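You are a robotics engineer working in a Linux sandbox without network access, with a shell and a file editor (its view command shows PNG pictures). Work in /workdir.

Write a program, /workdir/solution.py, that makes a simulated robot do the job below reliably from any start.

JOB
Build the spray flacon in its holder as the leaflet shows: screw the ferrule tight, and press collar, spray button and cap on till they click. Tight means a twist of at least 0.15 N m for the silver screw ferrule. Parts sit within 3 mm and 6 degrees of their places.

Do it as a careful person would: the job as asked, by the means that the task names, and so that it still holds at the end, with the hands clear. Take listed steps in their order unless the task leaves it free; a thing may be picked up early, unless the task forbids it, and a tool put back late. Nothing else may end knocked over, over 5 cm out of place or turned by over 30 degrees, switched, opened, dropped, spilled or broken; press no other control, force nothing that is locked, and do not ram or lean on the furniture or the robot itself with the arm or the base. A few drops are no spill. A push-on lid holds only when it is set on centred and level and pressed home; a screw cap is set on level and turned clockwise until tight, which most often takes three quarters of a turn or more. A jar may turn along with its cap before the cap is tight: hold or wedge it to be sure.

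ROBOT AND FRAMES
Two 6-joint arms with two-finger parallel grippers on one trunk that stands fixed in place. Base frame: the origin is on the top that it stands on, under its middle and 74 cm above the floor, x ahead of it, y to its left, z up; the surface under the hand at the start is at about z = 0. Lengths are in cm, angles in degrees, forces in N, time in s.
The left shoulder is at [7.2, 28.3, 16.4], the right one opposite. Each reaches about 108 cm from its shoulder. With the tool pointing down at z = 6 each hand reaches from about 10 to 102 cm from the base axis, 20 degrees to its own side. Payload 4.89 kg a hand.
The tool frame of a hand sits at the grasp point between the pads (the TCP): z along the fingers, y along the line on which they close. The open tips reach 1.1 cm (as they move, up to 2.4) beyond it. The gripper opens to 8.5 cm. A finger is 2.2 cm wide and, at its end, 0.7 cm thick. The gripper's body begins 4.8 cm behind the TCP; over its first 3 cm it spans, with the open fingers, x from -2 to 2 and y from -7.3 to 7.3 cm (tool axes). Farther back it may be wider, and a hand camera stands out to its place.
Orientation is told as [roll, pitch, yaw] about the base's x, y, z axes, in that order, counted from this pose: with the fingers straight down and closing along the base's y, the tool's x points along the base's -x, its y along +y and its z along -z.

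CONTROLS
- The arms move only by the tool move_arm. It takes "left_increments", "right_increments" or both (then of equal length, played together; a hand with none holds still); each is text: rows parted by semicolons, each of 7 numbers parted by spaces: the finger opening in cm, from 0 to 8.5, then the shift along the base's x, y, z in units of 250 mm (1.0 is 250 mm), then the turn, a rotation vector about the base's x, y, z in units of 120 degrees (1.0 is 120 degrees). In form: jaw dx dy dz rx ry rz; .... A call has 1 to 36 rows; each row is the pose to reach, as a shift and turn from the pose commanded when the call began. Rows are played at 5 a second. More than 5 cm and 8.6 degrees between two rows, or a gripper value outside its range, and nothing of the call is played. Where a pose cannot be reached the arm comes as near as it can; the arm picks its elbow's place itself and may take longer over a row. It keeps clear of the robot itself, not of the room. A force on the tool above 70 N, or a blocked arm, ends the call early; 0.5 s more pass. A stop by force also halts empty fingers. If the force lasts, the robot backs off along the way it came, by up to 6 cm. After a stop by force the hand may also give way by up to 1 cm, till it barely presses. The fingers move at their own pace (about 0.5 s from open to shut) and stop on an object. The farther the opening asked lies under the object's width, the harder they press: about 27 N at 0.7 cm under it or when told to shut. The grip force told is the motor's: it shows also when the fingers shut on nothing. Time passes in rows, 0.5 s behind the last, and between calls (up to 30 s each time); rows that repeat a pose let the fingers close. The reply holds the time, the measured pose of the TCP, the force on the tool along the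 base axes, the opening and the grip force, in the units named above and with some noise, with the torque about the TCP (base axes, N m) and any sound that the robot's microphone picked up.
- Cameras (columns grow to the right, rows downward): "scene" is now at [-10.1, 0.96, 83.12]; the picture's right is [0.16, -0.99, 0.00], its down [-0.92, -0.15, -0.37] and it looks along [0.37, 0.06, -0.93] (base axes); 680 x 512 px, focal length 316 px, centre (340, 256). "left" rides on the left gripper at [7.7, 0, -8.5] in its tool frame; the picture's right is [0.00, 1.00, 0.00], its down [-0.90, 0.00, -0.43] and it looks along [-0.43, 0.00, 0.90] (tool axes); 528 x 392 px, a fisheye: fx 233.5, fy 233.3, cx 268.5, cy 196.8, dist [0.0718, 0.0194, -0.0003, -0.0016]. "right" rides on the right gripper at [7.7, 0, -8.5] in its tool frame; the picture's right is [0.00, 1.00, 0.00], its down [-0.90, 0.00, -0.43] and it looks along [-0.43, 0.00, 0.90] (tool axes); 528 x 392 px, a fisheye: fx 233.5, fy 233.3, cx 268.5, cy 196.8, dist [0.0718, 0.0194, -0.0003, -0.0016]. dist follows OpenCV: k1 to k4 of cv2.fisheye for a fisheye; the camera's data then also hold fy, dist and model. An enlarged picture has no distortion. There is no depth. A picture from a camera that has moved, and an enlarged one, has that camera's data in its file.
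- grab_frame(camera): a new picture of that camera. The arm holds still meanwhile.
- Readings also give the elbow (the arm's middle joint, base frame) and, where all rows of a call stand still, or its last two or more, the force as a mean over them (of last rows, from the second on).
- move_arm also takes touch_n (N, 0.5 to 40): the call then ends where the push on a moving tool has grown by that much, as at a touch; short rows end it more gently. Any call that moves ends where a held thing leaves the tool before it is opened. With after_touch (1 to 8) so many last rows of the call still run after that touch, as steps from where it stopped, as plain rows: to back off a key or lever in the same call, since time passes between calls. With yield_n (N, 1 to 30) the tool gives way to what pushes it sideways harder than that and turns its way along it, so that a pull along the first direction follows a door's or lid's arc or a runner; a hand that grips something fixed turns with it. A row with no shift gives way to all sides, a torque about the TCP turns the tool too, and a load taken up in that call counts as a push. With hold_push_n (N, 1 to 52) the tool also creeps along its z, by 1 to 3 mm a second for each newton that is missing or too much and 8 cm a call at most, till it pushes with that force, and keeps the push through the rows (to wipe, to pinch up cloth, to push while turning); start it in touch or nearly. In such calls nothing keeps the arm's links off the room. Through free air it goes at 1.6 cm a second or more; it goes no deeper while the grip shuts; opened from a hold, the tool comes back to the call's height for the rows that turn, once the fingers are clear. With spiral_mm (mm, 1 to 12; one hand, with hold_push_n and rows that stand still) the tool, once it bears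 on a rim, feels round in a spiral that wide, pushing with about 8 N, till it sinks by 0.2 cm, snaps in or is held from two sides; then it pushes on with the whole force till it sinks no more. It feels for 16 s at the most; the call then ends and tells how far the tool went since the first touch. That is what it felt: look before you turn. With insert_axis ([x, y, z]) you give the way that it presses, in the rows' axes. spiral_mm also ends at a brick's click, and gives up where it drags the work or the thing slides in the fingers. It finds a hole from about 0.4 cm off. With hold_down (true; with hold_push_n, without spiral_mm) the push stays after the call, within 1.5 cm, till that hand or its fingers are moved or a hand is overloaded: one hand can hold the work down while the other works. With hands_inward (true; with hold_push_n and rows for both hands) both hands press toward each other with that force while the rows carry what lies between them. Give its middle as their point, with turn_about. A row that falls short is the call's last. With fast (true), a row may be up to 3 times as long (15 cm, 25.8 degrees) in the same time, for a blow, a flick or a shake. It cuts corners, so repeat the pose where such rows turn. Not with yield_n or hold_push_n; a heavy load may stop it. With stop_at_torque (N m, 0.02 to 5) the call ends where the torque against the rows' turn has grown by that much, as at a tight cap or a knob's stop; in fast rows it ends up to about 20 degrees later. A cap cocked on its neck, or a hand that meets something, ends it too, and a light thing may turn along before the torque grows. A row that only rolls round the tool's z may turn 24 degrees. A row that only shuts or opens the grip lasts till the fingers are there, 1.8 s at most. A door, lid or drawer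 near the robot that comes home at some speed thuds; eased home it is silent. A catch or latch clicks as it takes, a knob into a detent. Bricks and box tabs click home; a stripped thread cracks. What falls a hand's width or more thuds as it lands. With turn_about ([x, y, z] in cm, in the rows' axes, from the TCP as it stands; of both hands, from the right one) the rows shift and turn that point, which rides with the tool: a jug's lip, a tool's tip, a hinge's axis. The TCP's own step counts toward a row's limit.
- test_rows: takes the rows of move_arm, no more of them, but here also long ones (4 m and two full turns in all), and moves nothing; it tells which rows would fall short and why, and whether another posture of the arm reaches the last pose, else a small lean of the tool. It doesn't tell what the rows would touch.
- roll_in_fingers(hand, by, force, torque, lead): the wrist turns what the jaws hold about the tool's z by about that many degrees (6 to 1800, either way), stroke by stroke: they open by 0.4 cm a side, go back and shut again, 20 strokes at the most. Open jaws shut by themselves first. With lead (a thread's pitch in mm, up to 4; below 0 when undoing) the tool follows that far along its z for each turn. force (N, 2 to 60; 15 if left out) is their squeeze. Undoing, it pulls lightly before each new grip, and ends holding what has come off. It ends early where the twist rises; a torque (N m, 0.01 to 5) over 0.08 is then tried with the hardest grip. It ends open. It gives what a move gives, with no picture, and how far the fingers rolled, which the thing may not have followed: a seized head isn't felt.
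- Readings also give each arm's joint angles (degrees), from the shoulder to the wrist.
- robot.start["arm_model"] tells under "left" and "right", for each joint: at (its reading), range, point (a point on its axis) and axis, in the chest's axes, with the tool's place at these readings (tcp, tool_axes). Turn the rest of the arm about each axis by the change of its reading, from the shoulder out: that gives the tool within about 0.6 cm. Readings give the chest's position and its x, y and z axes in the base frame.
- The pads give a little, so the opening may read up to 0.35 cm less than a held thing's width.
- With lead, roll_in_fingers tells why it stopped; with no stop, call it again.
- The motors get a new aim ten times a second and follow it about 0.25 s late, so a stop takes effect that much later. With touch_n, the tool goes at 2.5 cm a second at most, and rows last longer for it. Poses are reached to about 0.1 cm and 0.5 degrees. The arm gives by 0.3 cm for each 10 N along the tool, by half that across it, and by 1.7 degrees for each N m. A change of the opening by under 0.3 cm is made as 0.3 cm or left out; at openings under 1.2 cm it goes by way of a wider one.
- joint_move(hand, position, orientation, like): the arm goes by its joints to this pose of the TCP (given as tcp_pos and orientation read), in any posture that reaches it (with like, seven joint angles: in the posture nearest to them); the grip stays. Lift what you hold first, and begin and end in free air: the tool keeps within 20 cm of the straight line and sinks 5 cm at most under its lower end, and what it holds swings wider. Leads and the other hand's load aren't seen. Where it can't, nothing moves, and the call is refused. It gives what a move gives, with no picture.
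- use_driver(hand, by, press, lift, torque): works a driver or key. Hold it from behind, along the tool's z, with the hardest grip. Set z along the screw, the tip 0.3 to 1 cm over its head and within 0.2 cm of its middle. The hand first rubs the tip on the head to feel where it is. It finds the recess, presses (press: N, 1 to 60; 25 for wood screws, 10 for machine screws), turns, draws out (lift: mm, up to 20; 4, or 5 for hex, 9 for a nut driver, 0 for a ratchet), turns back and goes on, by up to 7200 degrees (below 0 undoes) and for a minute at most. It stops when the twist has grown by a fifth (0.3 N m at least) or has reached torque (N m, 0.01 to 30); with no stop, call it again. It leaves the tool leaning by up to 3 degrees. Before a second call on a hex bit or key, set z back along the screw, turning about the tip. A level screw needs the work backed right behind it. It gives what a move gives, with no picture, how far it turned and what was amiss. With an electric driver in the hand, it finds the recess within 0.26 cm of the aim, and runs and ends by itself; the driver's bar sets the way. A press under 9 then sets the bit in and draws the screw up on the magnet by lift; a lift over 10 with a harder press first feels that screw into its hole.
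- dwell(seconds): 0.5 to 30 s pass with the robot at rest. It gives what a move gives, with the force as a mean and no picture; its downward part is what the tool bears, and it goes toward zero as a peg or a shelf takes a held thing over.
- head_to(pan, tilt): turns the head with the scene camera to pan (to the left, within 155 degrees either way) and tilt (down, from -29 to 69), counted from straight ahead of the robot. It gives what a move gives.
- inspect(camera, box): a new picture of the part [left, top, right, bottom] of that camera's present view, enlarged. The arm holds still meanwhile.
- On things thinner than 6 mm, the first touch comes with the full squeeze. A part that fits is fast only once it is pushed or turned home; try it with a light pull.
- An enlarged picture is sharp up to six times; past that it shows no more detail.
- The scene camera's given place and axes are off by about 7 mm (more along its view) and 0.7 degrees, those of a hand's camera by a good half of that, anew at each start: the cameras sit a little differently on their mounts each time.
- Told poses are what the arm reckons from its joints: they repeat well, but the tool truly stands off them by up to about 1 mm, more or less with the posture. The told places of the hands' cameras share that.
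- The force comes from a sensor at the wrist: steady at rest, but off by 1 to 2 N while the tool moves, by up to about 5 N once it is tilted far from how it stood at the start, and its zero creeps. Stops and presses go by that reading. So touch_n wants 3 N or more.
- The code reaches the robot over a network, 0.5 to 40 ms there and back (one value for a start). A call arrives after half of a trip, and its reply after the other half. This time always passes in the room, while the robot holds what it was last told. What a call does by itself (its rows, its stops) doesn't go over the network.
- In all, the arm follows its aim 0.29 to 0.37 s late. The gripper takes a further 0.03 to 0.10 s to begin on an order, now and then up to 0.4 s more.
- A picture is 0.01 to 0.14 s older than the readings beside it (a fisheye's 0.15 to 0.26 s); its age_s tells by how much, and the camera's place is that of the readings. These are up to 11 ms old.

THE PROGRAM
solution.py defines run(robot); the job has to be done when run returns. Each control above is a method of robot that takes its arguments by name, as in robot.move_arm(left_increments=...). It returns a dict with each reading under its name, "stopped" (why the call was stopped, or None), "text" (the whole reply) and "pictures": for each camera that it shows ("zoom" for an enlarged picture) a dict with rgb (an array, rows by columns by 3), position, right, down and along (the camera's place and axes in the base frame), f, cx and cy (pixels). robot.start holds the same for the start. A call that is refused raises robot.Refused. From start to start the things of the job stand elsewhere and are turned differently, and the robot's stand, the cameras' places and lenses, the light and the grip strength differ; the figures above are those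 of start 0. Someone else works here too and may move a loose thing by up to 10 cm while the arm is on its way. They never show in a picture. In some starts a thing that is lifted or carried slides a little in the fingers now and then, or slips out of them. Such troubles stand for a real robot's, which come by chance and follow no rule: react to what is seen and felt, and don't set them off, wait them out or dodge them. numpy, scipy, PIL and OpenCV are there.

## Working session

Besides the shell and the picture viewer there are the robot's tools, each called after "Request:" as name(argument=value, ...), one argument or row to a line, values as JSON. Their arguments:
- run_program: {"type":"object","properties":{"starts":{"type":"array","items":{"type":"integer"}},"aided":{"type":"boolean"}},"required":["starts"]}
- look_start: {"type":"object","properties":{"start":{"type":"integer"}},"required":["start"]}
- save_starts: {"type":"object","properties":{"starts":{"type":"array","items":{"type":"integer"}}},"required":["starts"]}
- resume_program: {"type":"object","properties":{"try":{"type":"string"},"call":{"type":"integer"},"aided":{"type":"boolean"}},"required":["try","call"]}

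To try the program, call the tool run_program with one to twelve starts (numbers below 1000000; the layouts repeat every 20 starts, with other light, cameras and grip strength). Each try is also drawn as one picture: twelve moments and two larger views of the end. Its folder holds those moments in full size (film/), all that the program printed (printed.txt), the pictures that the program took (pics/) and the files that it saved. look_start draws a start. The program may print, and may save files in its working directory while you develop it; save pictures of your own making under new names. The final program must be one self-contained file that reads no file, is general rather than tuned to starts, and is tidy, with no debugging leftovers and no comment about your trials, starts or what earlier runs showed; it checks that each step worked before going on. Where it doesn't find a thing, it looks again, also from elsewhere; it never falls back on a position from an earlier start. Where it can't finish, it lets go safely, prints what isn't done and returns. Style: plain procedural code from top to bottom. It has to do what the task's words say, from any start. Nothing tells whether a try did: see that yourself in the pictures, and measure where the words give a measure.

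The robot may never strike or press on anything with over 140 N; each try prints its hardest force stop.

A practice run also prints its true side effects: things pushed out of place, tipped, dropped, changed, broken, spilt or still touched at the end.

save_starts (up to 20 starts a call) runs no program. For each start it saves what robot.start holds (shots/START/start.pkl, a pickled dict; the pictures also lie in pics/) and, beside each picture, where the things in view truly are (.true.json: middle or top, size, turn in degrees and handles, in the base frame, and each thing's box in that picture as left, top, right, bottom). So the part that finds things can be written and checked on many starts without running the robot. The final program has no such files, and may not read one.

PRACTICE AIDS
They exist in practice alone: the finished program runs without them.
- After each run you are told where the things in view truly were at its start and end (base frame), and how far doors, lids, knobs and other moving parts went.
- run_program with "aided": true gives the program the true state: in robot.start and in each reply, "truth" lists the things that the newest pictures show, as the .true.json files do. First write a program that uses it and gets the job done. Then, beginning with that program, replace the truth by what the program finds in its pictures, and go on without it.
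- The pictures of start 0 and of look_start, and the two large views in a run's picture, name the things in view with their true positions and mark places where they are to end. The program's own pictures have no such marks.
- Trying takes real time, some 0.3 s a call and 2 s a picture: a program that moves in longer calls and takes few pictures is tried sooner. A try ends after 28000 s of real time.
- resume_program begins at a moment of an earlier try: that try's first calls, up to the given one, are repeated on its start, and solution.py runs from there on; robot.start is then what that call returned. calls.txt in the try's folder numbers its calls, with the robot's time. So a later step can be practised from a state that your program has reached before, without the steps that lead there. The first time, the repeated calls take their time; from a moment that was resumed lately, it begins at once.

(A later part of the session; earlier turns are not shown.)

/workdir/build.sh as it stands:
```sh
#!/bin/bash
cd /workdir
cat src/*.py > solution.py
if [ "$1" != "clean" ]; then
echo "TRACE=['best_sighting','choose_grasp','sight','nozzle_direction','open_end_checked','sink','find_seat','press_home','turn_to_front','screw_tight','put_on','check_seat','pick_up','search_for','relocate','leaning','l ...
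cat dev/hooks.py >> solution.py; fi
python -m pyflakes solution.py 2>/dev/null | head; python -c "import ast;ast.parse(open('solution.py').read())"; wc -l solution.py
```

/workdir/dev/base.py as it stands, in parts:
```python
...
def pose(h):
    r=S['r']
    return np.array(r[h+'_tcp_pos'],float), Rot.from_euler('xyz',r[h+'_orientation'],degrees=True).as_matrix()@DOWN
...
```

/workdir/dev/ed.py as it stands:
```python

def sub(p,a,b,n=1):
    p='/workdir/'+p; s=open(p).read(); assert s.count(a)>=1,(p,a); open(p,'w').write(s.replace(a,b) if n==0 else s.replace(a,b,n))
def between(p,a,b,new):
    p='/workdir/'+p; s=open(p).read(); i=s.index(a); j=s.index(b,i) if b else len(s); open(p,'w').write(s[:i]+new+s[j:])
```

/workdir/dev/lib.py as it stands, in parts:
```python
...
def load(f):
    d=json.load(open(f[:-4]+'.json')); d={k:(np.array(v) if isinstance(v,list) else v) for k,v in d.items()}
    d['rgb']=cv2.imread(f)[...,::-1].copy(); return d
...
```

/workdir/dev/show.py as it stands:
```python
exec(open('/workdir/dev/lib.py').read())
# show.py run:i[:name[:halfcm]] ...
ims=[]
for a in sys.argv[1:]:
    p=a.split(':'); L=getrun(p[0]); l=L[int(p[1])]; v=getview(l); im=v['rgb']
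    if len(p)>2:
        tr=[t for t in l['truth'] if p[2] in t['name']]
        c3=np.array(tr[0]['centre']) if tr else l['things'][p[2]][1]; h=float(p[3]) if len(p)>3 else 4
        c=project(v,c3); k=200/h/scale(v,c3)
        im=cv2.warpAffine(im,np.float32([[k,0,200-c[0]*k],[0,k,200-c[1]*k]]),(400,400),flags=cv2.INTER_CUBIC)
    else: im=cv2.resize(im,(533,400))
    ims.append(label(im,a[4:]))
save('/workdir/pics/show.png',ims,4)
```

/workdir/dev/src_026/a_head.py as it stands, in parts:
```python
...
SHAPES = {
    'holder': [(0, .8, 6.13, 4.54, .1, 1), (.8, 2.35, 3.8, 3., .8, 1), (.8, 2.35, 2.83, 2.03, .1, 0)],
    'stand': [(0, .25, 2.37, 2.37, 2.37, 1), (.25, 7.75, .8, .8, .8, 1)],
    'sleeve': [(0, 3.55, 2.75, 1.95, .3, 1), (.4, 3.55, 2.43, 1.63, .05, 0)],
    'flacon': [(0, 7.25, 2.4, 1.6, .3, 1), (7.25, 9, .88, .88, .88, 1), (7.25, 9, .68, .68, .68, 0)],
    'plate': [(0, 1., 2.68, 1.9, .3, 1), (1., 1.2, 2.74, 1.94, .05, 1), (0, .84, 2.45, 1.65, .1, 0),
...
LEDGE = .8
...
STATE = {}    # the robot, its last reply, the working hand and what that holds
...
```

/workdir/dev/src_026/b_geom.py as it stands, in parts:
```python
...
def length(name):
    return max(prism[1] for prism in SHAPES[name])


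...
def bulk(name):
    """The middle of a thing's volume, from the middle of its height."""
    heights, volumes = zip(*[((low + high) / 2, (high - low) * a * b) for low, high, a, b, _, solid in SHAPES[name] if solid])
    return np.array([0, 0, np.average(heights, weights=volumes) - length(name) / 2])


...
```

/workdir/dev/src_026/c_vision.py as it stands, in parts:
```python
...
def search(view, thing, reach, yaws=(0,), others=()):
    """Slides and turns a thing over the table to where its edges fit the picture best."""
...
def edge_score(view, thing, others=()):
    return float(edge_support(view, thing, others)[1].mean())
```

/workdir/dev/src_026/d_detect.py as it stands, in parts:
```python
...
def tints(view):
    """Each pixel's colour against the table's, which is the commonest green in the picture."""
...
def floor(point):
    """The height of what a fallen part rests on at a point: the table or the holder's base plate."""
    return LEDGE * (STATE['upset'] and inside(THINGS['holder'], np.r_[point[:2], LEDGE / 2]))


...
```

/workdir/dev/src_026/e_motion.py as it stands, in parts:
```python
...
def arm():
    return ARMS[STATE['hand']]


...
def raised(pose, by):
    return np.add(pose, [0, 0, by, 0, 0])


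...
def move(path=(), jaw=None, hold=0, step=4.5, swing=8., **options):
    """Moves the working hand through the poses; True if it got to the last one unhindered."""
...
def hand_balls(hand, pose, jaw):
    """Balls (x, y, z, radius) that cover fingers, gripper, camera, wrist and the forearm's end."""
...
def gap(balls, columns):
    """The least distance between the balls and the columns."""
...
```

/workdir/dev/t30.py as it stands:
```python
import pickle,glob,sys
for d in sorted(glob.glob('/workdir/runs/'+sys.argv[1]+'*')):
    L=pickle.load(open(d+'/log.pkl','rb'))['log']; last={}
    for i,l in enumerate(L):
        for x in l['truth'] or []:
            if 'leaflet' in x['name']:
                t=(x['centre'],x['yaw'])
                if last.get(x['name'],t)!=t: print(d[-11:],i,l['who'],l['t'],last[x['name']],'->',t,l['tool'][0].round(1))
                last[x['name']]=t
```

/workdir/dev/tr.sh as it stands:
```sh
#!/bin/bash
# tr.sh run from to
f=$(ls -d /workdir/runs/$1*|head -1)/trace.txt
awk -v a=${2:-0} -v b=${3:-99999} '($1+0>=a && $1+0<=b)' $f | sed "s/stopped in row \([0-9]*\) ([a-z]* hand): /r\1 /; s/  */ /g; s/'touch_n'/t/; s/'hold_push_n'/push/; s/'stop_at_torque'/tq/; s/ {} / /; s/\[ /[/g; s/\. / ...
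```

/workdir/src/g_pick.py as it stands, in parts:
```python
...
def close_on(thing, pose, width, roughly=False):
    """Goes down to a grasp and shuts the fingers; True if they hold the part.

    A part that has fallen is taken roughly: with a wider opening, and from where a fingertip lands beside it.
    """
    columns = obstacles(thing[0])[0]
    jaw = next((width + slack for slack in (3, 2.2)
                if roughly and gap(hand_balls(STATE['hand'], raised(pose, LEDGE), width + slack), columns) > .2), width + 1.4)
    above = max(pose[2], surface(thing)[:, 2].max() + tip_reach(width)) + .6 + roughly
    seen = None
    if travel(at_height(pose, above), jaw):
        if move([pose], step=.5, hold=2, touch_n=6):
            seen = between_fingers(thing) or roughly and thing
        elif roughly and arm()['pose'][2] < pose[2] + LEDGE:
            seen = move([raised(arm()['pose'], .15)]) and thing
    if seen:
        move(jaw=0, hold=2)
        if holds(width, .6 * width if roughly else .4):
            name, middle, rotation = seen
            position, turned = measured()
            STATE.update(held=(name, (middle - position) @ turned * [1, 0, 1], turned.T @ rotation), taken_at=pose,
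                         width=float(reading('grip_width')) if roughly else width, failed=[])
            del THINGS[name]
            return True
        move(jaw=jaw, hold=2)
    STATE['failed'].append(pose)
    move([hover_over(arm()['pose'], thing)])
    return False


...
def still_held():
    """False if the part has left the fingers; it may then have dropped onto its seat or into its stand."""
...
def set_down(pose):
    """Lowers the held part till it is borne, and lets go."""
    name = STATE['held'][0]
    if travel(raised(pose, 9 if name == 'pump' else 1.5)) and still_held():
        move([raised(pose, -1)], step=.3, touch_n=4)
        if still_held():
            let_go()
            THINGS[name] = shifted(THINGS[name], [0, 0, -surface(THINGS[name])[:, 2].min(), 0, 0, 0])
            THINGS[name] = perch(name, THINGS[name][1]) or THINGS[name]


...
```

```bash
cd /workdir && dev/tr.sh 027_start102 450 463 220 | grep " mv "; echo; for r in runs/02[1-7]*; do grep -B1 "'touch_n': 4}" $r/trace.txt | grep -v "^--" | sed 's/  */ /g; s/\[ /[/g' | python -c "
import sys,re
L=[l for l in sys.stdin]
for a,b in zip(L[::2],L[1::2]):
    g=[float(x) for x in re.search(r'mv . \[(.*?)\]',b).group(1).split()]
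    p=eval(re.search(r'(STOP|\}) +(\[.*?\])',b).group(2))
    F0=re.search(r'F (\[.*?\])',a); F1=re.search(r'F (\[.*?\])',b).group(1)
    print('$(basename $r)',b.split()[0],'pitch %.0f'%g[4],'stop above goal %.2f'%(p[2]-g[2]-1),F0 and F0.group(1),F1,re.search(r' w (\S+)',b).group(1))
"; done | awk '{ if ($8>0.3 || $8<-0.3) print; else n++ } END {print n, "ok"}'
```

```text
 450.9 mv l [18.78 -26.24 2.83 0.26 -29.95] {t: 6} [18.79, -26.24, 2.84] [-0.2, -30.2, 0.2] F [0.0, 0.6, 2.1] T -0.02 w 5.31 0.1 
 453.2 mv l {'jaw': 0} [18.78, -26.25, 2.86] [-0.2, -30.3, 0.3] F [0.2, 0.8, 4.5] T 0.0 w 3.81 31.1 
 454.3 mv l [18.78 -26.24 6.83 0.26 -29.95] [18.79, -26.23, 6.79] [-0.2, -30.2, 0.3] F [0.1, 0.5, 0.9] T -0.02 w 3.81 30.2 
 459.0 mv l [16 -2.9 5.27 -90 59.95] [15.97, -2.87, 5.27] [-0.4, 59.8, -90.3] F [1.6, 0.7, 2.0] T 0.34 w 3.81 30.9 
 460.0 mv l [16 -2.9 2.77 -90 59.95] {t: 4} STOP [16.05, -2.87, 5.15] [-0.3, 59.8, -90.2] F [2.0, 0.7, 2.5] T 0.31 w 3.81 30.8 ['r3 TOUCH; ']
 461.4 mv l {'jaw': 5.3} [16.05, -2.87, 5.15] [-0.3, 59.8, -90.2] F [1.3, 0.6, 1.8] T 0.31 w 5.31 0.0 
 462.9 mv l [16 -2.9 10.82 -90 59.95] [16.06, -2.95, 10.87] [-0.3, 59.8, -90.2] F [1.5, 0.7, 1.6] T 0.32 w 5.31 0.0 

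023_start53 391.0 pitch 0 stop above goal 0.39 [-0.3, -0.4, -1.2] [-0.4, -0.9, -0.6] 4.8
023_start53 417.5 pitch 0 stop above goal 0.58 [0.1, -0.3, -1.6] [-0.7, 0.1, -1.7] 4.8
023_start53 439.9 pitch 0 stop above goal 0.51 [0.5, -0.7, -1.1] [0.3, -1.1, 0.2] 4.8
024_start85 416.0 pitch 0 stop above goal 0.46 [-0.5, -0.8, 0.2] [-0.3, -0.1, 0.0] 3.84
025_start61 130.9 pitch 0 stop above goal 1.49 [-0.4, -0.3, -0.1] [0.2, -0.2, 1.0] 3.25
025_start75 592.8 pitch -28 stop above goal 1.07 [1.0, -0.1, 2.0] [-0.9, -0.7, 2.6] 1.81
026_start75 365.6 pitch -27 stop above goal 1.07 [1.3, 0.0, 2.7] [1.0, -1.2, 2.9] 1.81
026_start87 366.1 pitch 0 stop above goal 0.99 [-0.3, 0.2, -0.3] [-0.9, 0.3, 0.5] 2.91
026_start87 397.3 pitch 64 stop above goal 0.38 [-3.2, 2.6, -0.3] [-3.0, 2.3, 0.6] 2.91
027_start102 460.0 pitch 60 stop above goal 1.38 [1.6, 0.7, 2.0] [2.0, 0.7, 2.5] 3.81
73 ok
```

```bash
cd /workdir && python - <<'E'
exec(open('dev/ed.py').read())
sub('src/g_pick.py', """        move([raised(pose, -1)], step=.3, touch_n=4)
        if still_held():
""", """        for force in (4, 7):
            if arm()['pose'][2] > pose[2] + .4 and still_held():
                move([raised(pose, -1)], step=.3, touch_n=force)
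        if still_held():
""")
E
awk 'length>120 {print FILENAME":"FNR": "$0}' src/*.py; python - <<'E'
import ast,re,glob
src=''.join(open(f).read() for f in sorted(glob.glob('/workdir/src/*.py')))
t=ast.parse(src)
names=[n.name for n in t.body if isinstance(n,ast.FunctionDef)]+[x.id for n in t.body if isinstance(n,ast.Assign) for x in n.targets if isinstance(x,ast.Name)]
for n in names:
    if len(re.findall(r'\b'+n+r'\b',src))<2: print('unused',n)
for f in t.body:
    if isinstance(f,ast.FunctionDef):
        st={x.id for x in ast.walk(f) if isinstance(x,ast.Name) and isinstance(x.ctx,ast.Store)}|{a.arg for a in f.args.args}
        ld={x.id for x in ast.walk(f) if isinstance(x,ast.Name) and isinstance(x.ctx,ast.Load)}
        if st-ld-{'_'}: print(f.name,st-ld-{'_'})
E
```

```text
src/b_geom.py:31:     heights, volumes = zip(*[((low + high) / 2, (high - low) * a * b) for low, high, a, b, _, solid in SHAPES[name] if solid])
src/b_geom.py:65:     ways = {'holder': ways[:1], 'stand': ways[:1], 'pump': ways[2:], 'flacon': ways[:1] + ways[2:], 'cap': ways[::-1]}.get(name, ways)
src/d_detect.py:53:             covered &= ~ledge | np.all(abs(tints(view) - np.median(tints(view)[ledge], axis=0)) < (.05, .07, .35), axis=2)
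src/d_detect.py:74:     bare = .5 if floor(thing[1]) else (view['table'][around].sum() + view['white'][around].sum() / 2) / (around.sum() + 1)
src/g_pick.py:147:                 if roughly and gap(hand_balls(STATE['hand'], raised(pose, LEDGE), width + slack), columns) > .2), width + 1.4)
unused run
```

```bash
cd /workdir && python - <<'E'
exec(open('dev/ed.py').read())
sub('src/b_geom.py', """    heights, volumes = zip(*[((low + high) / 2, (high - low) * a * b) for low, high, a, b, _, solid in SHAPES[name] if solid])
    return np.array([0, 0, np.average(heights, weights=volumes) - length(name) / 2])
""", """    low, high, a, b, _, solid = np.array(SHAPES[name]).T
    return np.array([0, 0, np.average((low + high) / 2, weights=(high - low) * a * b * solid) - length(name) / 2])
""")
sub('src/b_geom.py', """    ways = {'holder': ways[:1], 'stand': ways[:1], 'pump': ways[2:], 'flacon': ways[:1] + ways[2:], 'cap': ways[::-1]}.get(name, ways)
""", """    ways = {'holder': ways[:1], 'stand': ways[:1], 'pump': ways[2:], 'flacon': ways[:1] + ways[2:],
            'cap': ways[::-1]}.get(name, ways)
""")
sub('src/d_detect.py', """            covered &= ~ledge | np.all(abs(tints(view) - np.median(tints(view)[ledge], axis=0)) < (.05, .07, .35), axis=2)
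""", """            unlike = abs(tints(view) - np.median(tints(view)[ledge], axis=0))
            covered &= ~ledge | np.all(unlike < (.05, .07, .35), axis=2)
""")
sub('src/d_detect.py', """    bare = .5 if floor(thing[1]) else (view['table'][around].sum() + view['white'][around].sum() / 2) / (around.sum() + 1)
    return edge_score(view, thing) * min(1, colour / .5) * min(1, bare / .65)
""", """    bare = (view['table'][around].sum() + view['white'][around].sum() / 2) / (around.sum() + 1)
    return edge_score(view, thing) * min(1, colour / .5) * min(1, (.5 if floor(thing[1]) else bare) / .65)
""")
sub('src/g_pick.py', """    jaw = next((width + slack for slack in (3, 2.2)
                if roughly and gap(hand_balls(STATE['hand'], raised(pose, LEDGE), width + slack), columns) > .2), width + 1.4)
""", """    wider = (width + 3, width + 2.2) if roughly else ()
    jaw = next((w for w in wider if gap(hand_balls(STATE['hand'], raised(pose, LEDGE), w), columns) > .2), width + 1.4)
""")
E
awk 'length>120 {print FILENAME":"FNR": "$0}' src/*.py; ./build.sh; python -c "
exec(open('dev/lib.py').read())
print([ (n,bulk(n)[2].round(2)) for n in SHAPES])"
```

```text
1627 solution.py
[('holder', np.float64(-0.26)), ('stand', np.float64(-0.75)), ('sleeve', np.float64(-0.0)), ('flacon', np.float64(-0.67)), ('plate', np.float64(0.0)), ('insert', np.float64(0.12)), ('pump', np.float64(2.47)), ('ferrule', np.float64(-0.01)), ('collar', np.float64(-0.11)), ('button', np.float64(0.0)), ('cap', np.float64(-0.02)), ('arm base', np.float64(0.0)), ('mast', np.float64(-0.58)), ('finger', np.float64(0.0)), ('palm', np.float64(0.0)), ('socket', np.float64(0.0))]
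```

Request:
run_program(
  starts=[120,121,125,126,127,128,130,131,132,133,134,135],
  aided=true,
)

```text
start 120: the program ran to its end; ended at 358 s after 208 calls; force stops 0; side effects: none; picture: runs/028_start120/film.png
truly, at the start (base frame, cm): leather sleeve middle [25.2, 13.1, 1.8], turned -178.0 degrees; square flacon middle [35.7, -6.0, 4.5], turned -8.0 degrees; gold shoulder plate middle [41.0, 0.1, 0.6], turned 173.0 degrees; blue neck insert middle [27.6, 18.5, 0.8], turned 151.0 degrees; dip tube pump middle [42.0, 20.5, 5.8], turned -90.0 degrees; silver screw ferrule middle [23.6, -8.2, 1.3], turned -94.0 degrees; gold collar middle [23.8, 0.2, 1.6], turned -23.0 degrees; black spray button middle [15.5, 6.0, 0.7], turned -8.0 degrees; walnut cap middle [37.0, -20.8, 1.9], turned 65.0 degrees; flacon leaflet middle [56.2, 7.8, 13.3], turned -90.0 degrees; red hose coupling middle [37.9, 48.5, 0.8], turned -90.0 degrees
truly, at the end (base frame, cm): leather sleeve middle [33.0, 6.5, 2.6], turned -90.0 degrees; square flacon middle [33.1, 6.5, 5.7], turned -90.0 degrees; gold shoulder plate middle [33.1, 6.5, 8.1], turned 90.0 degrees; blue neck insert middle [33.1, 6.5, 10.0], turned 151.0 degrees; dip tube pump middle [33.1, 6.5, 7.7], turned -105.0 degrees; silver screw ferrule middle [33.1, 6.5, 10.4], turned 39.0 degrees; gold collar middle [33.1, 6.5, 10.3], turned -39.0 degrees; walnut cap middle [33.1, 6.5, 11.8], turned 89.0 degrees; flacon leaflet middle [56.2, 7.8, 13.3], turned -90.0 degrees
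The flacon is built.  [] real 829 cpu 50

start 121: the program ran to its end; ended at 358 s after 199 calls; force stops 0; side effects: none; picture: runs/028_start121/film.png
truly, at the start (base frame, cm): leather sleeve middle [46.1, 37.5, 1.8], turned 71.0 degrees; square flacon middle [21.5, -1.4, 4.5], turned -118.0 degrees; gold shoulder plate middle [29.3, 29.9, 0.6], turned -38.0 degrees; blue neck insert middle [12.9, 29.8, 0.8], turned 120.0 degrees; dip tube pump middle [42.0, 20.5, 5.8], turned -90.0 degrees; silver screw ferrule middle [29.2, -19.9, 1.3], turned -104.0 degrees; gold collar middle [30.3, -4.9, 1.6], turned -10.0 degrees; black spray button middle [27.1, 21.9, 0.7], turned -46.0 degrees; walnut cap middle [35.7, -17.3, 1.9], turned 81.0 degrees; flacon leaflet middle [56.7, 6.8, 13.3], turned -95.0 degrees; red hose coupling middle [37.9, 48.5, 0.8], turned -90.0 degrees; red hose coupling middle [37.9, 58.5, 0.8], turned -90.0 degrees
truly, at the end (base frame, cm): leather sleeve middle [33.1, 6.5, 2.6], turned 90.0 degrees; square flacon middle [27.8, 4.3, 3.6], turned -90.0 degrees; gold shoulder plate middle [29.3, 29.9, 0.6], turned -38.0 degrees; dip tube pump middle [42.0, 20.5, 5.8], turned -90.0 degrees; silver screw ferrule middle [29.2, -19.9, 1.3], turned -104.0 degrees; gold collar middle [30.3, -4.9, 1.6], turned -10.0 degrees; black spray button middle [27.1, 21.9, 0.7], turned -46.0 degrees; walnut cap middle [35.7, -17.3, 1.9], turned 81.0 degrees
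The flacon has slipped out of the fingers.
Stopped: the flacon is not to be found.
Not mounted: flacon, plate, insert, pump, ferrule, collar, button, cap.  ['flacon'] real 656 cpu 125

start 125: the program ran to its end; ended at 453 s after 254 calls; force stops 0; side effects: none; picture: runs/028_start125/film.png
truly, at the start (base frame, cm): leather sleeve middle [10.2, 21.6, 1.8], turned -53.0 degrees; square flacon middle [30.3, -1.9, 4.5], turned 8.0 degrees; gold shoulder plate middle [21.1, -13.4, 0.6], turned -58.0 degrees; blue neck insert middle [16.4, -6.0, 0.8], turned -114.0 degrees; dip tube pump middle [32.0, 15.5, 5.8], turned -90.0 degrees; silver screw ferrule middle [30.8, 11.5, 1.3], turned -168.0 degrees; gold collar middle [9.8, -18.1, 1.6], turned 7.0 degrees; black spray button middle [11.8, 9.6, 0.7], turned 43.0 degrees; walnut cap middle [16.6, -31.4, 1.9], turned 54.0 degrees; flacon leaflet middle [49.4, -4.6, 13.3], turned -93.0 degrees
truly, at the end (base frame, cm): leather sleeve middle [23.0, 1.5, 2.6], turned 89.0 degrees; square flacon middle [23.1, 1.5, 5.7], turned 89.0 degrees; gold shoulder plate middle [23.1, 1.5, 8.1], turned -91.0 degrees; blue neck insert middle [23.1, 1.5, 10.0], turned -114.0 degrees; dip tube pump middle [23.0, 1.5, 7.7], turned -90.0 degrees; silver screw ferrule middle [23.1, 1.5, 10.4], turned -34.0 degrees; gold collar middle [23.1, 1.5, 10.3], turned 9.0 degrees; black spray button middle [23.0, 1.5, 12.9], turned -90.0 degrees; walnut cap middle [23.1, 1.5, 11.8], turned 28.0 degrees; flacon leaflet middle [49.4, -4.6, 13.3], turned -93.0 degrees
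The flacon is built.  [] real 973 cpu 55

start 126: the program ran to its end; ended at 426 s after 226 calls; force stops 0; side effects: none; picture: runs/028_start126/film.png
truly, at the start (base frame, cm): leather sleeve middle [40.0, 13.8, 1.8], turned -149.0 degrees; square flacon middle [20.6, 3.8, 4.5], turned 81.0 degrees; gold shoulder plate middle [36.3, 27.1, 0.6], turned -75.0 degrees; blue neck insert middle [24.6, 17.9, 0.8], turned 117.0 degrees; dip tube pump middle [47.0, 10.5, 5.8], turned -90.0 degrees; silver screw ferrule middle [29.8, -1.7, 1.3], turned 49.0 degrees; gold collar middle [22.8, -22.6, 1.6], turned 90.0 degrees; black spray button middle [14.8, -4.8, 0.7], turned 158.0 degrees; walnut cap middle [21.2, -3.9, 1.9], turned 126.0 degrees; red hose coupling middle [42.9, 38.5, 0.8], turned -90.0 degrees; flacon leaflet middle [60.3, 2.4, 13.3], turned -89.0 degrees; red hose coupling middle [42.9, 48.5, 0.8], turned -90.0 degrees; blue hose coupling middle [42.9, 56.5, 0.8], turned -90.0 degrees
truly, at the end (base frame, cm): leather sleeve middle [38.0, -3.5, 2.6], turned -90.0 degrees; square flacon middle [38.1, -3.5, 5.7], turned 90.0 degrees; gold shoulder plate middle [38.0, -3.5, 8.1], turned -90.0 degrees; dip tube pump middle [38.1, -3.5, 7.7], turned -75.0 degrees; silver screw ferrule middle [38.1, -3.5, 10.4], turned -137.0 degrees; gold collar middle [38.1, -3.5, 10.3], turned 91.0 degrees; walnut cap middle [38.1, -3.5, 11.8], turned 91.0 degrees; flacon leaflet middle [60.3, 2.4, 13.3], turned -89.0 degrees
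The flacon is built.  [] real 840 cpu 48

start 127: the program ran to its end; ended at 413 s after 248 calls; force stops 0; side effects: none; picture: runs/028_start127/film.png
truly, at the start (base frame, cm): leather sleeve middle [47.3, 31.5, 1.8], turned 123.0 degrees; square flacon middle [36.4, 25.5, 4.5], turned 140.0 degrees; gold shoulder plate middle [29.7, -8.7, 0.6], turned 153.0 degrees; blue neck insert middle [22.3, 5.5, 0.8], turned 53.0 degrees; dip tube pump middle [47.0, 15.5, 5.8], turned -90.0 degrees; silver screw ferrule middle [42.7, -11.0, 1.3], turned -108.0 degrees; gold collar middle [17.5, -1.9, 1.6], turned 53.0 degrees; black spray button middle [48.3, -18.7, 0.7], turned -86.0 degrees; walnut cap middle [27.8, 6.6, 1.9], turned -92.0 degrees; flacon leaflet middle [62.3, -1.8, 13.3], turned -88.0 degrees; red hose coupling middle [42.9, 43.5, 0.8], turned -90.0 degrees; red hose coupling middle [42.9, 53.5, 0.8], turned -90.0 degrees; blue hose coupling middle [42.9, 61.5, 0.8], turned -90.0 degrees
truly, at the end (base frame, cm): leather sleeve middle [38.0, 1.5, 2.6], turned 89.0 degrees; square flacon middle [38.0, 1.5, 5.7], turned 89.0 degrees; gold shoulder plate middle [38.1, 1.6, 8.1], turned 89.0 degrees; blue neck insert middle [38.1, 1.6, 10.0], turned 54.0 degrees; dip tube pump middle [38.1, 1.6, 7.7], turned -90.0 degrees; silver screw ferrule middle [38.0, 1.5, 10.4], turned 33.0 degrees; gold collar middle [38.0, 1.5, 10.3], turned 38.0 degrees; black spray button middle [38.1, 1.6, 12.9], turned -93.0 degrees; walnut cap middle [38.0, 1.5, 11.8], turned -33.0 degrees; flacon leaflet middle [62.3, -1.8, 13.3], turned -88.0 degrees
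The flacon is built.  [] real 862 cpu 55

start 128: the program ran to its end; ended at 414 s after 243 calls; force stops 0; side effects: none; picture: runs/028_start128/film.png
truly, at the start (base frame, cm): leather sleeve middle [11.4, 26.1, 1.8], turned -83.0 degrees; square flacon middle [38.0, 30.5, 4.5], turned 120.0 degrees; gold shoulder plate middle [34.5, 40.7, 0.6], turned -53.0 degrees; blue neck insert middle [21.7, 18.7, 0.8], turned -126.0 degrees; dip tube pump middle [47.0, 25.5, 5.8], turned -90.0 degrees; silver screw ferrule middle [30.3, -5.5, 1.3], turned -169.0 degrees; gold collar middle [56.2, -7.1, 1.6], turned -169.0 degrees; black spray button middle [49.1, 6.0, 0.7], turned -156.0 degrees; walnut cap middle [28.2, 17.0, 1.9], turned -146.0 degrees; red hose coupling middle [42.9, 53.5, 0.8], turned -90.0 degrees; flacon leaflet middle [64.2, 22.0, 13.3], turned -90.0 degrees; red hose coupling middle [42.9, 63.5, 0.8], turned -90.0 degrees; blue hose coupling middle [42.9, 71.5, 0.8], turned -90.0 degrees
truly, at the end (base frame, cm): leather sleeve middle [38.0, 11.5, 2.6], turned -91.0 degrees; square flacon middle [38.0, 11.5, 5.7], turned 88.0 degrees; gold shoulder plate middle [38.0, 11.6, 8.1], turned -91.0 degrees; blue neck insert middle [38.0, 11.5, 10.0], turned -144.0 degrees; dip tube pump middle [38.0, 11.5, 7.7], turned -107.0 degrees; silver screw ferrule middle [38.0, 11.5, 10.4], turned -163.0 degrees; gold collar middle [38.0, 11.5, 10.3], turned -168.0 degrees; black spray button middle [38.0, 11.5, 12.9], turned -89.0 degrees; walnut cap middle [38.0, 11.5, 11.8], turned -149.0 degrees; flacon leaflet middle [64.2, 22.0, 13.3], turned -90.0 degrees
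The flacon is built.  [] real 849 cpu 58

start 130: the program ran to its end; ended at 388 s after 217 calls; force stops 0; side effects: none; picture: runs/028_start130/film.png
truly, at the start (base frame, cm): leather sleeve middle [40.8, 13.0, 1.8], turned 6.0 degrees; square flacon middle [24.5, -6.9, 4.5], turned 172.0 degrees; gold shoulder plate middle [29.3, 11.5, 0.6], turned -122.0 degrees; blue neck insert middle [49.2, 28.1, 0.8], turned 174.0 degrees; dip tube pump middle [47.0, 15.5, 5.8], turned -90.0 degrees; silver screw ferrule middle [48.8, -2.7, 1.3], turned 152.0 degrees; gold collar middle [18.1, -14.8, 1.6], turned 47.0 degrees; black spray button middle [29.3, -23.4, 0.7], turned -122.0 degrees; walnut cap middle [20.1, 2.7, 1.9], turned -89.0 degrees; flacon leaflet middle [63.9, -4.4, 13.3], turned -85.0 degrees; red hose coupling middle [42.9, 43.5, 0.8], turned -90.0 degrees; red hose coupling middle [42.9, 53.5, 0.8], turned -90.0 degrees; blue hose coupling middle [42.9, 61.5, 0.8], turned -90.0 degrees
truly, at the end (base frame, cm): leather sleeve middle [38.0, 1.5, 2.6], turned 90.0 degrees; square flacon middle [38.1, 1.5, 5.7], turned 90.0 degrees; gold shoulder plate middle [38.1, 1.5, 8.1], turned -90.0 degrees; blue neck insert middle [38.1, 1.5, 10.0], turned 175.0 degrees; dip tube pump middle [38.1, 1.5, 7.7], turned -89.0 degrees; silver screw ferrule middle [38.1, 1.5, 10.4], turned -103.0 degrees; gold collar middle [38.1, 1.5, 10.3], turned 46.0 degrees; walnut cap middle [38.1, 1.5, 11.8], turned -92.0 degrees; flacon leaflet middle [63.9, -4.4, 13.3], turned -85.0 degrees
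The flacon is built.  [] real 792 cpu 49

start 131: the program ran to its end; ended at 443 s after 252 calls; force stops 0; side effects: none; picture: runs/028_start131/film.png
truly, at the start (base frame, cm): leather sleeve middle [26.7, -6.2, 1.8], turned 56.0 degrees; square flacon middle [49.5, 27.3, 4.5], turned -28.0 degrees; gold shoulder plate middle [28.8, 17.6, 0.6], turned 26.0 degrees; blue neck insert middle [31.8, -13.0, 0.8], turned -172.0 degrees; dip tube pump middle [47.0, 15.5, 5.8], turned -90.0 degrees; silver screw ferrule middle [15.0, 16.0, 1.3], turned 155.0 degrees; gold collar middle [24.8, 9.8, 1.6], turned 131.0 degrees; black spray button middle [31.7, 11.5, 0.7], turned -89.0 degrees; walnut cap middle [29.7, -22.9, 1.9], turned 100.0 degrees; flacon leaflet middle [53.6, -10.3, 13.3], turned -101.0 degrees; red hose coupling middle [42.9, 43.5, 0.8], turned -90.0 degrees; red hose coupling middle [42.9, 53.5, 0.8], turned -90.0 degrees
truly, at the end (base frame, cm): leather sleeve middle [38.0, 1.5, 2.6], turned 89.0 degrees; square flacon middle [38.0, 1.5, 5.7], turned -91.0 degrees; gold shoulder plate middle [38.0, 1.4, 8.1], turned 89.0 degrees; blue neck insert middle [38.0, 1.4, 10.0], turned 179.0 degrees; dip tube pump middle [38.0, 1.4, 7.7], turned -107.0 degrees; gold collar middle [38.0, 1.5, 10.3], turned 42.0 degrees; black spray button middle [38.0, 1.4, 12.9], turned -89.0 degrees; walnut cap middle [38.0, 1.5, 11.8], turned 30.0 degrees; flacon leaflet middle [53.6, -10.3, 13.3], turned -101.0 degrees
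The flacon is built.  [] real 915 cpu 58

start 132: the program ran to its end; ended at 461 s after 261 calls; force stops 0; side effects: none; picture: runs/028_start132/film.png
truly, at the start (base frame, cm): leather sleeve middle [26.8, 19.3, 1.8], turned -24.0 degrees; square flacon middle [41.4, -0.8, 4.5], turned -44.0 degrees; gold shoulder plate middle [35.2, 32.4, 0.6], turned 159.0 degrees; blue neck insert middle [14.8, 19.3, 0.8], turned -160.0 degrees; dip tube pump middle [47.0, 25.5, 5.8], turned -90.0 degrees; silver screw ferrule middle [29.7, 9.3, 1.3], turned -80.0 degrees; gold collar middle [17.9, -14.9, 1.6], turned 132.0 degrees; black spray button middle [46.5, 10.2, 0.7], turned 162.0 degrees; walnut cap middle [49.6, -2.8, 1.9], turned 140.0 degrees; flacon leaflet middle [65.3, 10.3, 13.3], turned -90.0 degrees; red hose coupling middle [42.9, 53.5, 0.8], turned -90.0 degrees; red hose coupling middle [42.9, 63.5, 0.8], turned -90.0 degrees; blue hose coupling middle [42.9, 71.5, 0.8], turned -90.0 degrees
truly, at the end (base frame, cm): leather sleeve middle [38.0, 11.5, 2.6], turned -91.0 degrees; square flacon middle [38.0, 11.5, 5.7], turned -90.0 degrees; gold shoulder plate middle [38.0, 11.5, 8.1], turned 90.0 degrees; blue neck insert middle [38.0, 11.5, 10.0], turned -158.0 degrees; dip tube pump middle [38.1, 11.5, 7.7], turned -87.0 degrees; silver screw ferrule middle [38.0, 11.5, 10.4], turned 149.0 degrees; gold collar middle [38.0, 11.5, 10.3], turned 103.0 degrees; black spray button middle [38.1, 11.5, 12.9], turned -92.0 degrees; walnut cap middle [38.0, 11.5, 11.8], turned 148.0 degrees; flacon leaflet middle [65.3, 10.3, 13.3], turned -90.0 degrees
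The flacon is built.  [] real 983 cpu 60

start 133: the program ran to its end; ended at 380 s after 221 calls; force stops 0; side effects: none; picture: runs/028_start133/film.png
truly, at the start (base frame, cm): leather sleeve middle [25.6, -20.8, 1.8], turned 111.0 degrees; square flacon middle [23.1, 12.2, 4.5], turned 80.0 degrees; gold shoulder plate middle [10.4, -2.2, 0.6], turned 104.0 degrees; blue neck insert middle [29.4, 16.7, 0.8], turned -93.0 degrees; dip tube pump middle [42.0, 5.5, 5.8], turned -90.0 degrees; silver screw ferrule middle [32.0, -31.2, 1.3], turned 78.0 degrees; gold collar middle [26.2, 2.5, 1.6], turned -133.0 degrees; black spray button middle [25.4, -34.1, 0.7], turned 150.0 degrees; walnut cap middle [25.8, -40.6, 1.9], turned -63.0 degrees; flacon leaflet middle [57.8, -0.3, 13.3], turned -91.0 degrees; red hose coupling middle [37.9, 33.5, 0.8], turned -90.0 degrees
truly, at the end (base frame, cm): leather sleeve middle [33.0, -8.5, 2.6], turned 89.0 degrees; square flacon middle [33.0, -8.5, 5.7], turned 89.0 degrees; gold shoulder plate middle [33.0, -8.5, 8.1], turned 89.0 degrees; blue neck insert middle [33.1, -8.5, 10.0], turned -92.0 degrees; dip tube pump middle [33.1, -8.5, 7.7], turned -89.0 degrees; silver screw ferrule middle [33.0, -8.5, 10.4], turned -71.0 degrees; gold collar middle [33.0, -8.5, 10.3], turned -133.0 degrees; black spray button middle [33.1, -8.5, 12.9], turned -89.0 degrees; walnut cap middle [33.0, -8.5, 11.8], turned -30.0 degrees; flacon leaflet middle [57.8, -0.3, 13.3], turned -91.0 degrees
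The flacon is built.  [] real 791 cpu 47

start 134: the program ran to its end; ended at 379 s after 222 calls; force stops 0; side effects: none; picture: runs/028_start134/film.png
truly, at the start (base frame, cm): leather sleeve middle [30.8, 33.4, 1.8], turned 13.0 degrees; square flacon middle [38.8, 21.1, 4.5], turned 105.0 degrees; gold shoulder plate middle [30.2, 18.8, 0.6], turned -120.0 degrees; blue neck insert middle [19.0, -1.7, 0.8], turned -50.0 degrees; dip tube pump middle [47.0, 20.5, 5.8], turned -90.0 degrees; silver screw ferrule middle [26.7, 3.8, 1.3], turned -128.0 degrees; gold collar middle [45.6, 2.5, 1.6], turned -123.0 degrees; black spray button middle [34.1, -8.7, 0.7], turned -161.0 degrees; walnut cap middle [45.8, -9.9, 1.9], turned 58.0 degrees; flacon leaflet middle [64.4, 13.1, 13.3], turned -86.0 degrees; red hose coupling middle [42.9, 48.5, 0.8], turned -90.0 degrees; red hose coupling middle [42.9, 58.5, 0.8], turned -90.0 degrees; blue hose coupling middle [42.9, 66.5, 0.8], turned -90.0 degrees
truly, at the end (base frame, cm): leather sleeve middle [38.0, 6.5, 2.6], turned 89.0 degrees; square flacon middle [38.0, 6.4, 5.7], turned 89.0 degrees; gold shoulder plate middle [38.0, 6.4, 8.1], turned -91.0 degrees; blue neck insert middle [38.0, 6.4, 10.0], turned -53.0 degrees; dip tube pump middle [38.0, 6.4, 7.7], turned -90.0 degrees; silver screw ferrule middle [38.0, 6.4, 10.4], turned -112.0 degrees; gold collar middle [38.0, 6.4, 10.3], turned -107.0 degrees; black spray button middle [38.0, 6.4, 12.9], turned -90.0 degrees; walnut cap middle [38.0, 6.4, 11.8], turned 31.0 degrees; flacon leaflet middle [64.4, 13.1, 13.3], turned -86.0 degrees
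The flacon is built.  [] real 856 cpu 48

start 135: the program ran to its end; ended at 419 s after 232 calls; force stops 0; side effects: none; picture: runs/028_start135/film.png
truly, at the start (base frame, cm): leather sleeve middle [24.4, -14.9, 1.8], turned 127.0 degrees; square flacon middle [38.0, 6.7, 4.5], turned 108.0 degrees; gold shoulder plate middle [49.6, 18.8, 0.6], turned -88.0 degrees; blue neck insert middle [43.6, 17.4, 0.8], turned 96.0 degrees; dip tube pump middle [47.0, 5.5, 5.8], turned -90.0 degrees; silver screw ferrule middle [30.1, -31.1, 1.3], turned 86.0 degrees; gold collar middle [50.7, -23.5, 1.6], turned 46.0 degrees; black spray button middle [17.4, -15.4, 0.7], turned 152.0 degrees; walnut cap middle [42.5, -34.9, 1.9], turned -55.0 degrees; flacon leaflet middle [65.2, -17.7, 13.3], turned -91.0 degrees; red hose coupling middle [42.9, 33.5, 0.8], turned -90.0 degrees; red hose coupling middle [42.9, 43.5, 0.8], turned -90.0 degrees
truly, at the end (base frame, cm): leather sleeve middle [38.0, -8.5, 2.6], turned 90.0 degrees; square flacon middle [38.1, -8.6, 5.7], turned 90.0 degrees; gold shoulder plate middle [38.1, -8.6, 8.1], turned -90.0 degrees; blue neck insert middle [38.1, -8.6, 10.0], turned 97.0 degrees; dip tube pump middle [38.1, -8.6, 7.7], turned -89.0 degrees; silver screw ferrule middle [38.1, -8.6, 10.4], turned -92.0 degrees; gold collar middle [38.1, -8.6, 10.3], turned 45.0 degrees; black spray button middle [38.1, -8.6, 12.9], turned -89.0 degrees; walnut cap middle [38.1, -8.6, 11.8], turned -90.0 degrees; flacon leaflet middle [65.2, -17.7, 13.3], turned -91.0 degrees
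The flacon is built.  [] real 821 cpu 47
```

```bash
cd /workdir && dev/tr.sh 028_start121 95 200 170 | grep -v "refine\|leaning\|best_sighting.*None" | sed 's/ F \[.*\] T [-0-9.]*//' | head -40; python dev/t30.py 028; grep -l "leant\|blocked" runs/028*/trace.txt; python -c "
import pickle
L=pickle.load(open('runs/028_start121/log.pkl','rb'))['log']
print(len(L)); print([t for t in L[22]['truth'] if 'square' in t['name']])"
```

```text
 96.8 mv l {'jaw': 0} [46.1, 37.58, 4.12] [0.1, 0.1, 70.9] w 3.88 37.2 
 97.6 mv l [46.1 37.57 5.64 71 0] [46.12, 37.59, 5.6] [0.1, 0.1, 70.9] w 3.88 37.4 
 97.6 pick_up (sleeve) -> True
 101.4 mv l [33 6.47 7.97 89.95 0] [32.97, 6.43, 7.98] [-0.1, 0.1, 90.0] w 3.88 37.9 
 101.4 look #14 measure_in_hand
 101.4 in hand sleeve@[33.01 6.47 5.7] y89.9 t0.2 d [0.03 0 0.07] dyaw -0.1 above 3.13 [([33.0, 6.4, 5.7], 0, 90.0)]
 102.9 mv l [32.96 6.48 7.97 90.09 0] [32.98, 6.44, 7.97] [-0.1, 0.1, 90.0] w 3.88 37.3 
 106.0 mv l [32.96 6.48 4.25 90.09 0] {t: 5} STOP [33.01, 6.49, 4.92] [-0.1, 0.1, 90.0] w 3.88 37.5 ['r13 TOUCH; ']
 106.0 sink (sleeve) -> True
 106.0 find_seat (sleeve, 90.09) -> True
 106.0 put_on (sleeve) -> True
 107.2 mv l {'jaw': 5.3} [33.01, 6.49, 4.91] [-0.1, 0.1, 90.0] w 5.28 0.0 
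 108.4 mv l [32.96 6.48 9.42 90.09 0] [32.97, 6.5, 9.41] [-0.1, 0.1, 90.1] w 5.28 0.1 
 108.4 look #15 check_seat
 108.4 check_seat (sleeve) -> True
 108.4 choose_grasp (flacon@[21.69 -1.39 4.5] y59.1 t0.0) -> ([21.69 -1.39 6.81 59.13 0], 3.20)
 111.0 mv l [21.69 -1.39 14.5 59.13 0] [21.66, -1.32, 14.52] [-0.1, 0.0, 59.3] w 4.56 0.0 
 111.0 look #16 approach ('square flacon', [21.5, -1.4, 4.5], 0)
 111.0 sight (view, flacon) -> (0.67, flacon@[21.58 -1.33 4.5] y61.6 t0.0)
 112.8 mv l [21.58 -1.33 11.91 61.57 0] [21.57, -1.35, 11.89] [0.2, -0.1, 61.6] w 4.56 0.0 
 116.0 mv l [21.58 -1.33 6.81 61.57 0] {t: 6} [21.56, -1.35, 6.79] [0.2, -0.1, 61.6] w 4.56 0.0 
 116.0 look #17 between_fingers
 116.0 between_fingers (flacon@[21.58 -1.33 4.5] y61.6 t0.0) -> flacon@[21.6 -1.26 4.5] y62.0 t0.0
 118.0 mv l {'jaw': 0} [21.57, -1.35, 6.8] [0.2, -0.1, 61.6] w 3.19 38.0 
 118.8 mv l [21.58 -1.33 8.31 61.57 0] [21.53, -1.32, 8.29] [0.2, -0.2, 61.6] w 3.19 37.8 
 118.8 pick_up (flacon) -> True
 120.4 mv l [33 6.43 12.65 89.6 0] STOP [33.09, 6.44, 12.69] [0.1, 0.0, 89.5] w 0.0 30.0 ['r7 the held thing left the tool; the commanded pose 
 120.4 put_on (flacon) -> False
 120.4 choose_grasp (flacon@[33.01 6.52 5.7] y90.0 t0.0) -> ([33.01 6.52 8.01 89.97 0], 3.20)
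 122.1 mv l [33.01 6.52 15.7 89.97 0] [32.96, 6.48, 15.72] [-0.2, 0.1, 90.0] w 4.64 0.0 
 122.1 look #18 approach ('leather sleeve', [33.1, 6.5, 2.6], 0)
 122.1 sight (view, flacon) -> (0.00, flacon@[32.98 6.75 5.7] y88.4 t0.0)
 122.1 unreachable left [33.01 6.52 15.7 -150.03 0]
 127.2 mv l [33.01 6.52 15.7 -30.03 0] [33.02, 6.57, 15.68] [0.0, -0.1, -30.1] w 4.64 0.1 
 127.2 look #19 approach ('leather sleeve', [33.1, 6.5, 2.6], 0)
 127.2 sight (view, flacon) -> (0.00, flacon@[33.01 6.33 6.1] y90.9 t0.0)
 130.6 mv l [33.01 6.52 28 0 0] [33.04, 6.54, 27.97] [0.2, -0.2, -0.1] w 8.51 0.1 
 130.6 look #20 overviews
 134.5 mv l [36 0 28 0 0] [35.98, -0.02, 27.97] [0.2, -0.2, -0.1] w 8.51 0.1 
 134.5 look #21 overviews
56
[{'name': 'square flacon', 'centre': [29.0, 4.2, 4.4], 'size': [4.8, 3.2, 9.0], 'yaw': -87.0, 'tilt': 40, 'foot_top_z': [-0.1, 8.8]}]
```

```bash
cd /workdir && python -c "
import pickle
L=pickle.load(open('runs/028_start121/log.pkl','rb'))['log']
for i in range(18,56): print(i,L[i]['t'],[(t['centre'],t['yaw'],t['tilt']) for t in L[i]['truth'] if 'square' in t['name']],end='; ')"; python dev/show.py 028_start121:18 028_start121:19 028_start121:20:square:9 028_start121:21:square:9 028_start121:22:square:9 028_start121:23:square:9 028_start121:24:square:9 028_start121:40
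```

```text
18 122.1 [([29.0, 4.2, 4.4], -87.0, 40)]; 19 127.2 [([29.0, 4.2, 4.4], -87.0, 40)]; 20 130.6 [([29.0, 4.2, 4.4], -87.0, 40)]; 21 134.5 [([29.0, 4.2, 4.4], -87.0, 40)]; 22 139.4 [([29.0, 4.2, 4.4], -87.0, 40)]; 23 144.0 [([29.0, 4.2, 4.4], -87.0, 40)]; 24 147.6 [([29.0, 4.2, 4.4], -87.0, 40)]; 25 153.0 [([29.0, 4.2, 4.4], -87.0, 40)]; 26 157.1 [([29.0, 4.2, 4.4], -87.0, 40)]; 27 162.1 [([29.0, 4.2, 4.4], -87.0, 40)]; 28 167.6 [([29.0, 4.2, 4.4], -87.0, 40)]; 29 173.7 [([29.0, 4.2, 4.4], -87.0, 40)]; 30 179.3 [([29.0, 4.2, 4.4], -87.0, 40)]; 31 185.7 [([29.0, 4.2, 4.4], -87.0, 40)]; 32 192.5 [([29.0, 4.2, 4.4], -87.0, 40)]; 33 197.2 [([29.0, 4.2, 4.4], -87.0, 40)]; 34 201.7 [([29.0, 4.2, 4.4], -87.0, 40)]; 35 222.5 [([29.0, 4.2, 4.4], -87.0, 40)]; 36 226.7 [([29.0, 4.2, 4.4], -87.0, 40)]; 37 233.6 [([29.0, 4.2, 4.4], -87.0, 40)]; 38 241.9 [([29.0, 4.2, 4.4], -87.0, 40)]; 39 250.8 [([27.8, 4.3, 3.6], -90.0, 60)]; 40 260.5 [([27.8, 4.3, 3.6], -90.0, 60)]; 41 287.0 [([27.8, 4.3, 3.6], -90.0, 60)]; 42 291.0 [([27.8, 4.3, 3.6], -90.0, 60)]; 43 294.5 [([27.8, 4.3, 3.6], -90.0, 60)]; 44 299.5 [([27.8, 4.3, 3.6], -90.0, 60)]; 45 304.4 [([27.8, 4.3, 3.6], -90.0, 60)]; 46 309.1 [([27.8, 4.3, 3.6], -90.0, 60)]; 47 314.3 [([27.8, 4.3, 3.6], -90.0, 60)]; 48 319.7 [([27.8, 4.3, 3.6], -90.0, 60)]; 49 324.0 [([27.8, 4.3, 3.6], -90.0, 60)]; 50 329.2 [([27.8, 4.3, 3.6], -90.0, 60)]; 51 333.7 [([27.8, 4.3, 3.6], -90.0, 60)]; 52 339.2 [([27.8, 4.3, 3.6], -90.0, 60)]; 53 343.7 [([27.8, 4.3, 3.6], -90.0, 60)]; 54 350.3 [([27.8, 4.3, 3.6], -90.0, 60)]; 55 354.7 [([27.8, 4.3, 3.6], -90.0, 60)]; 
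```

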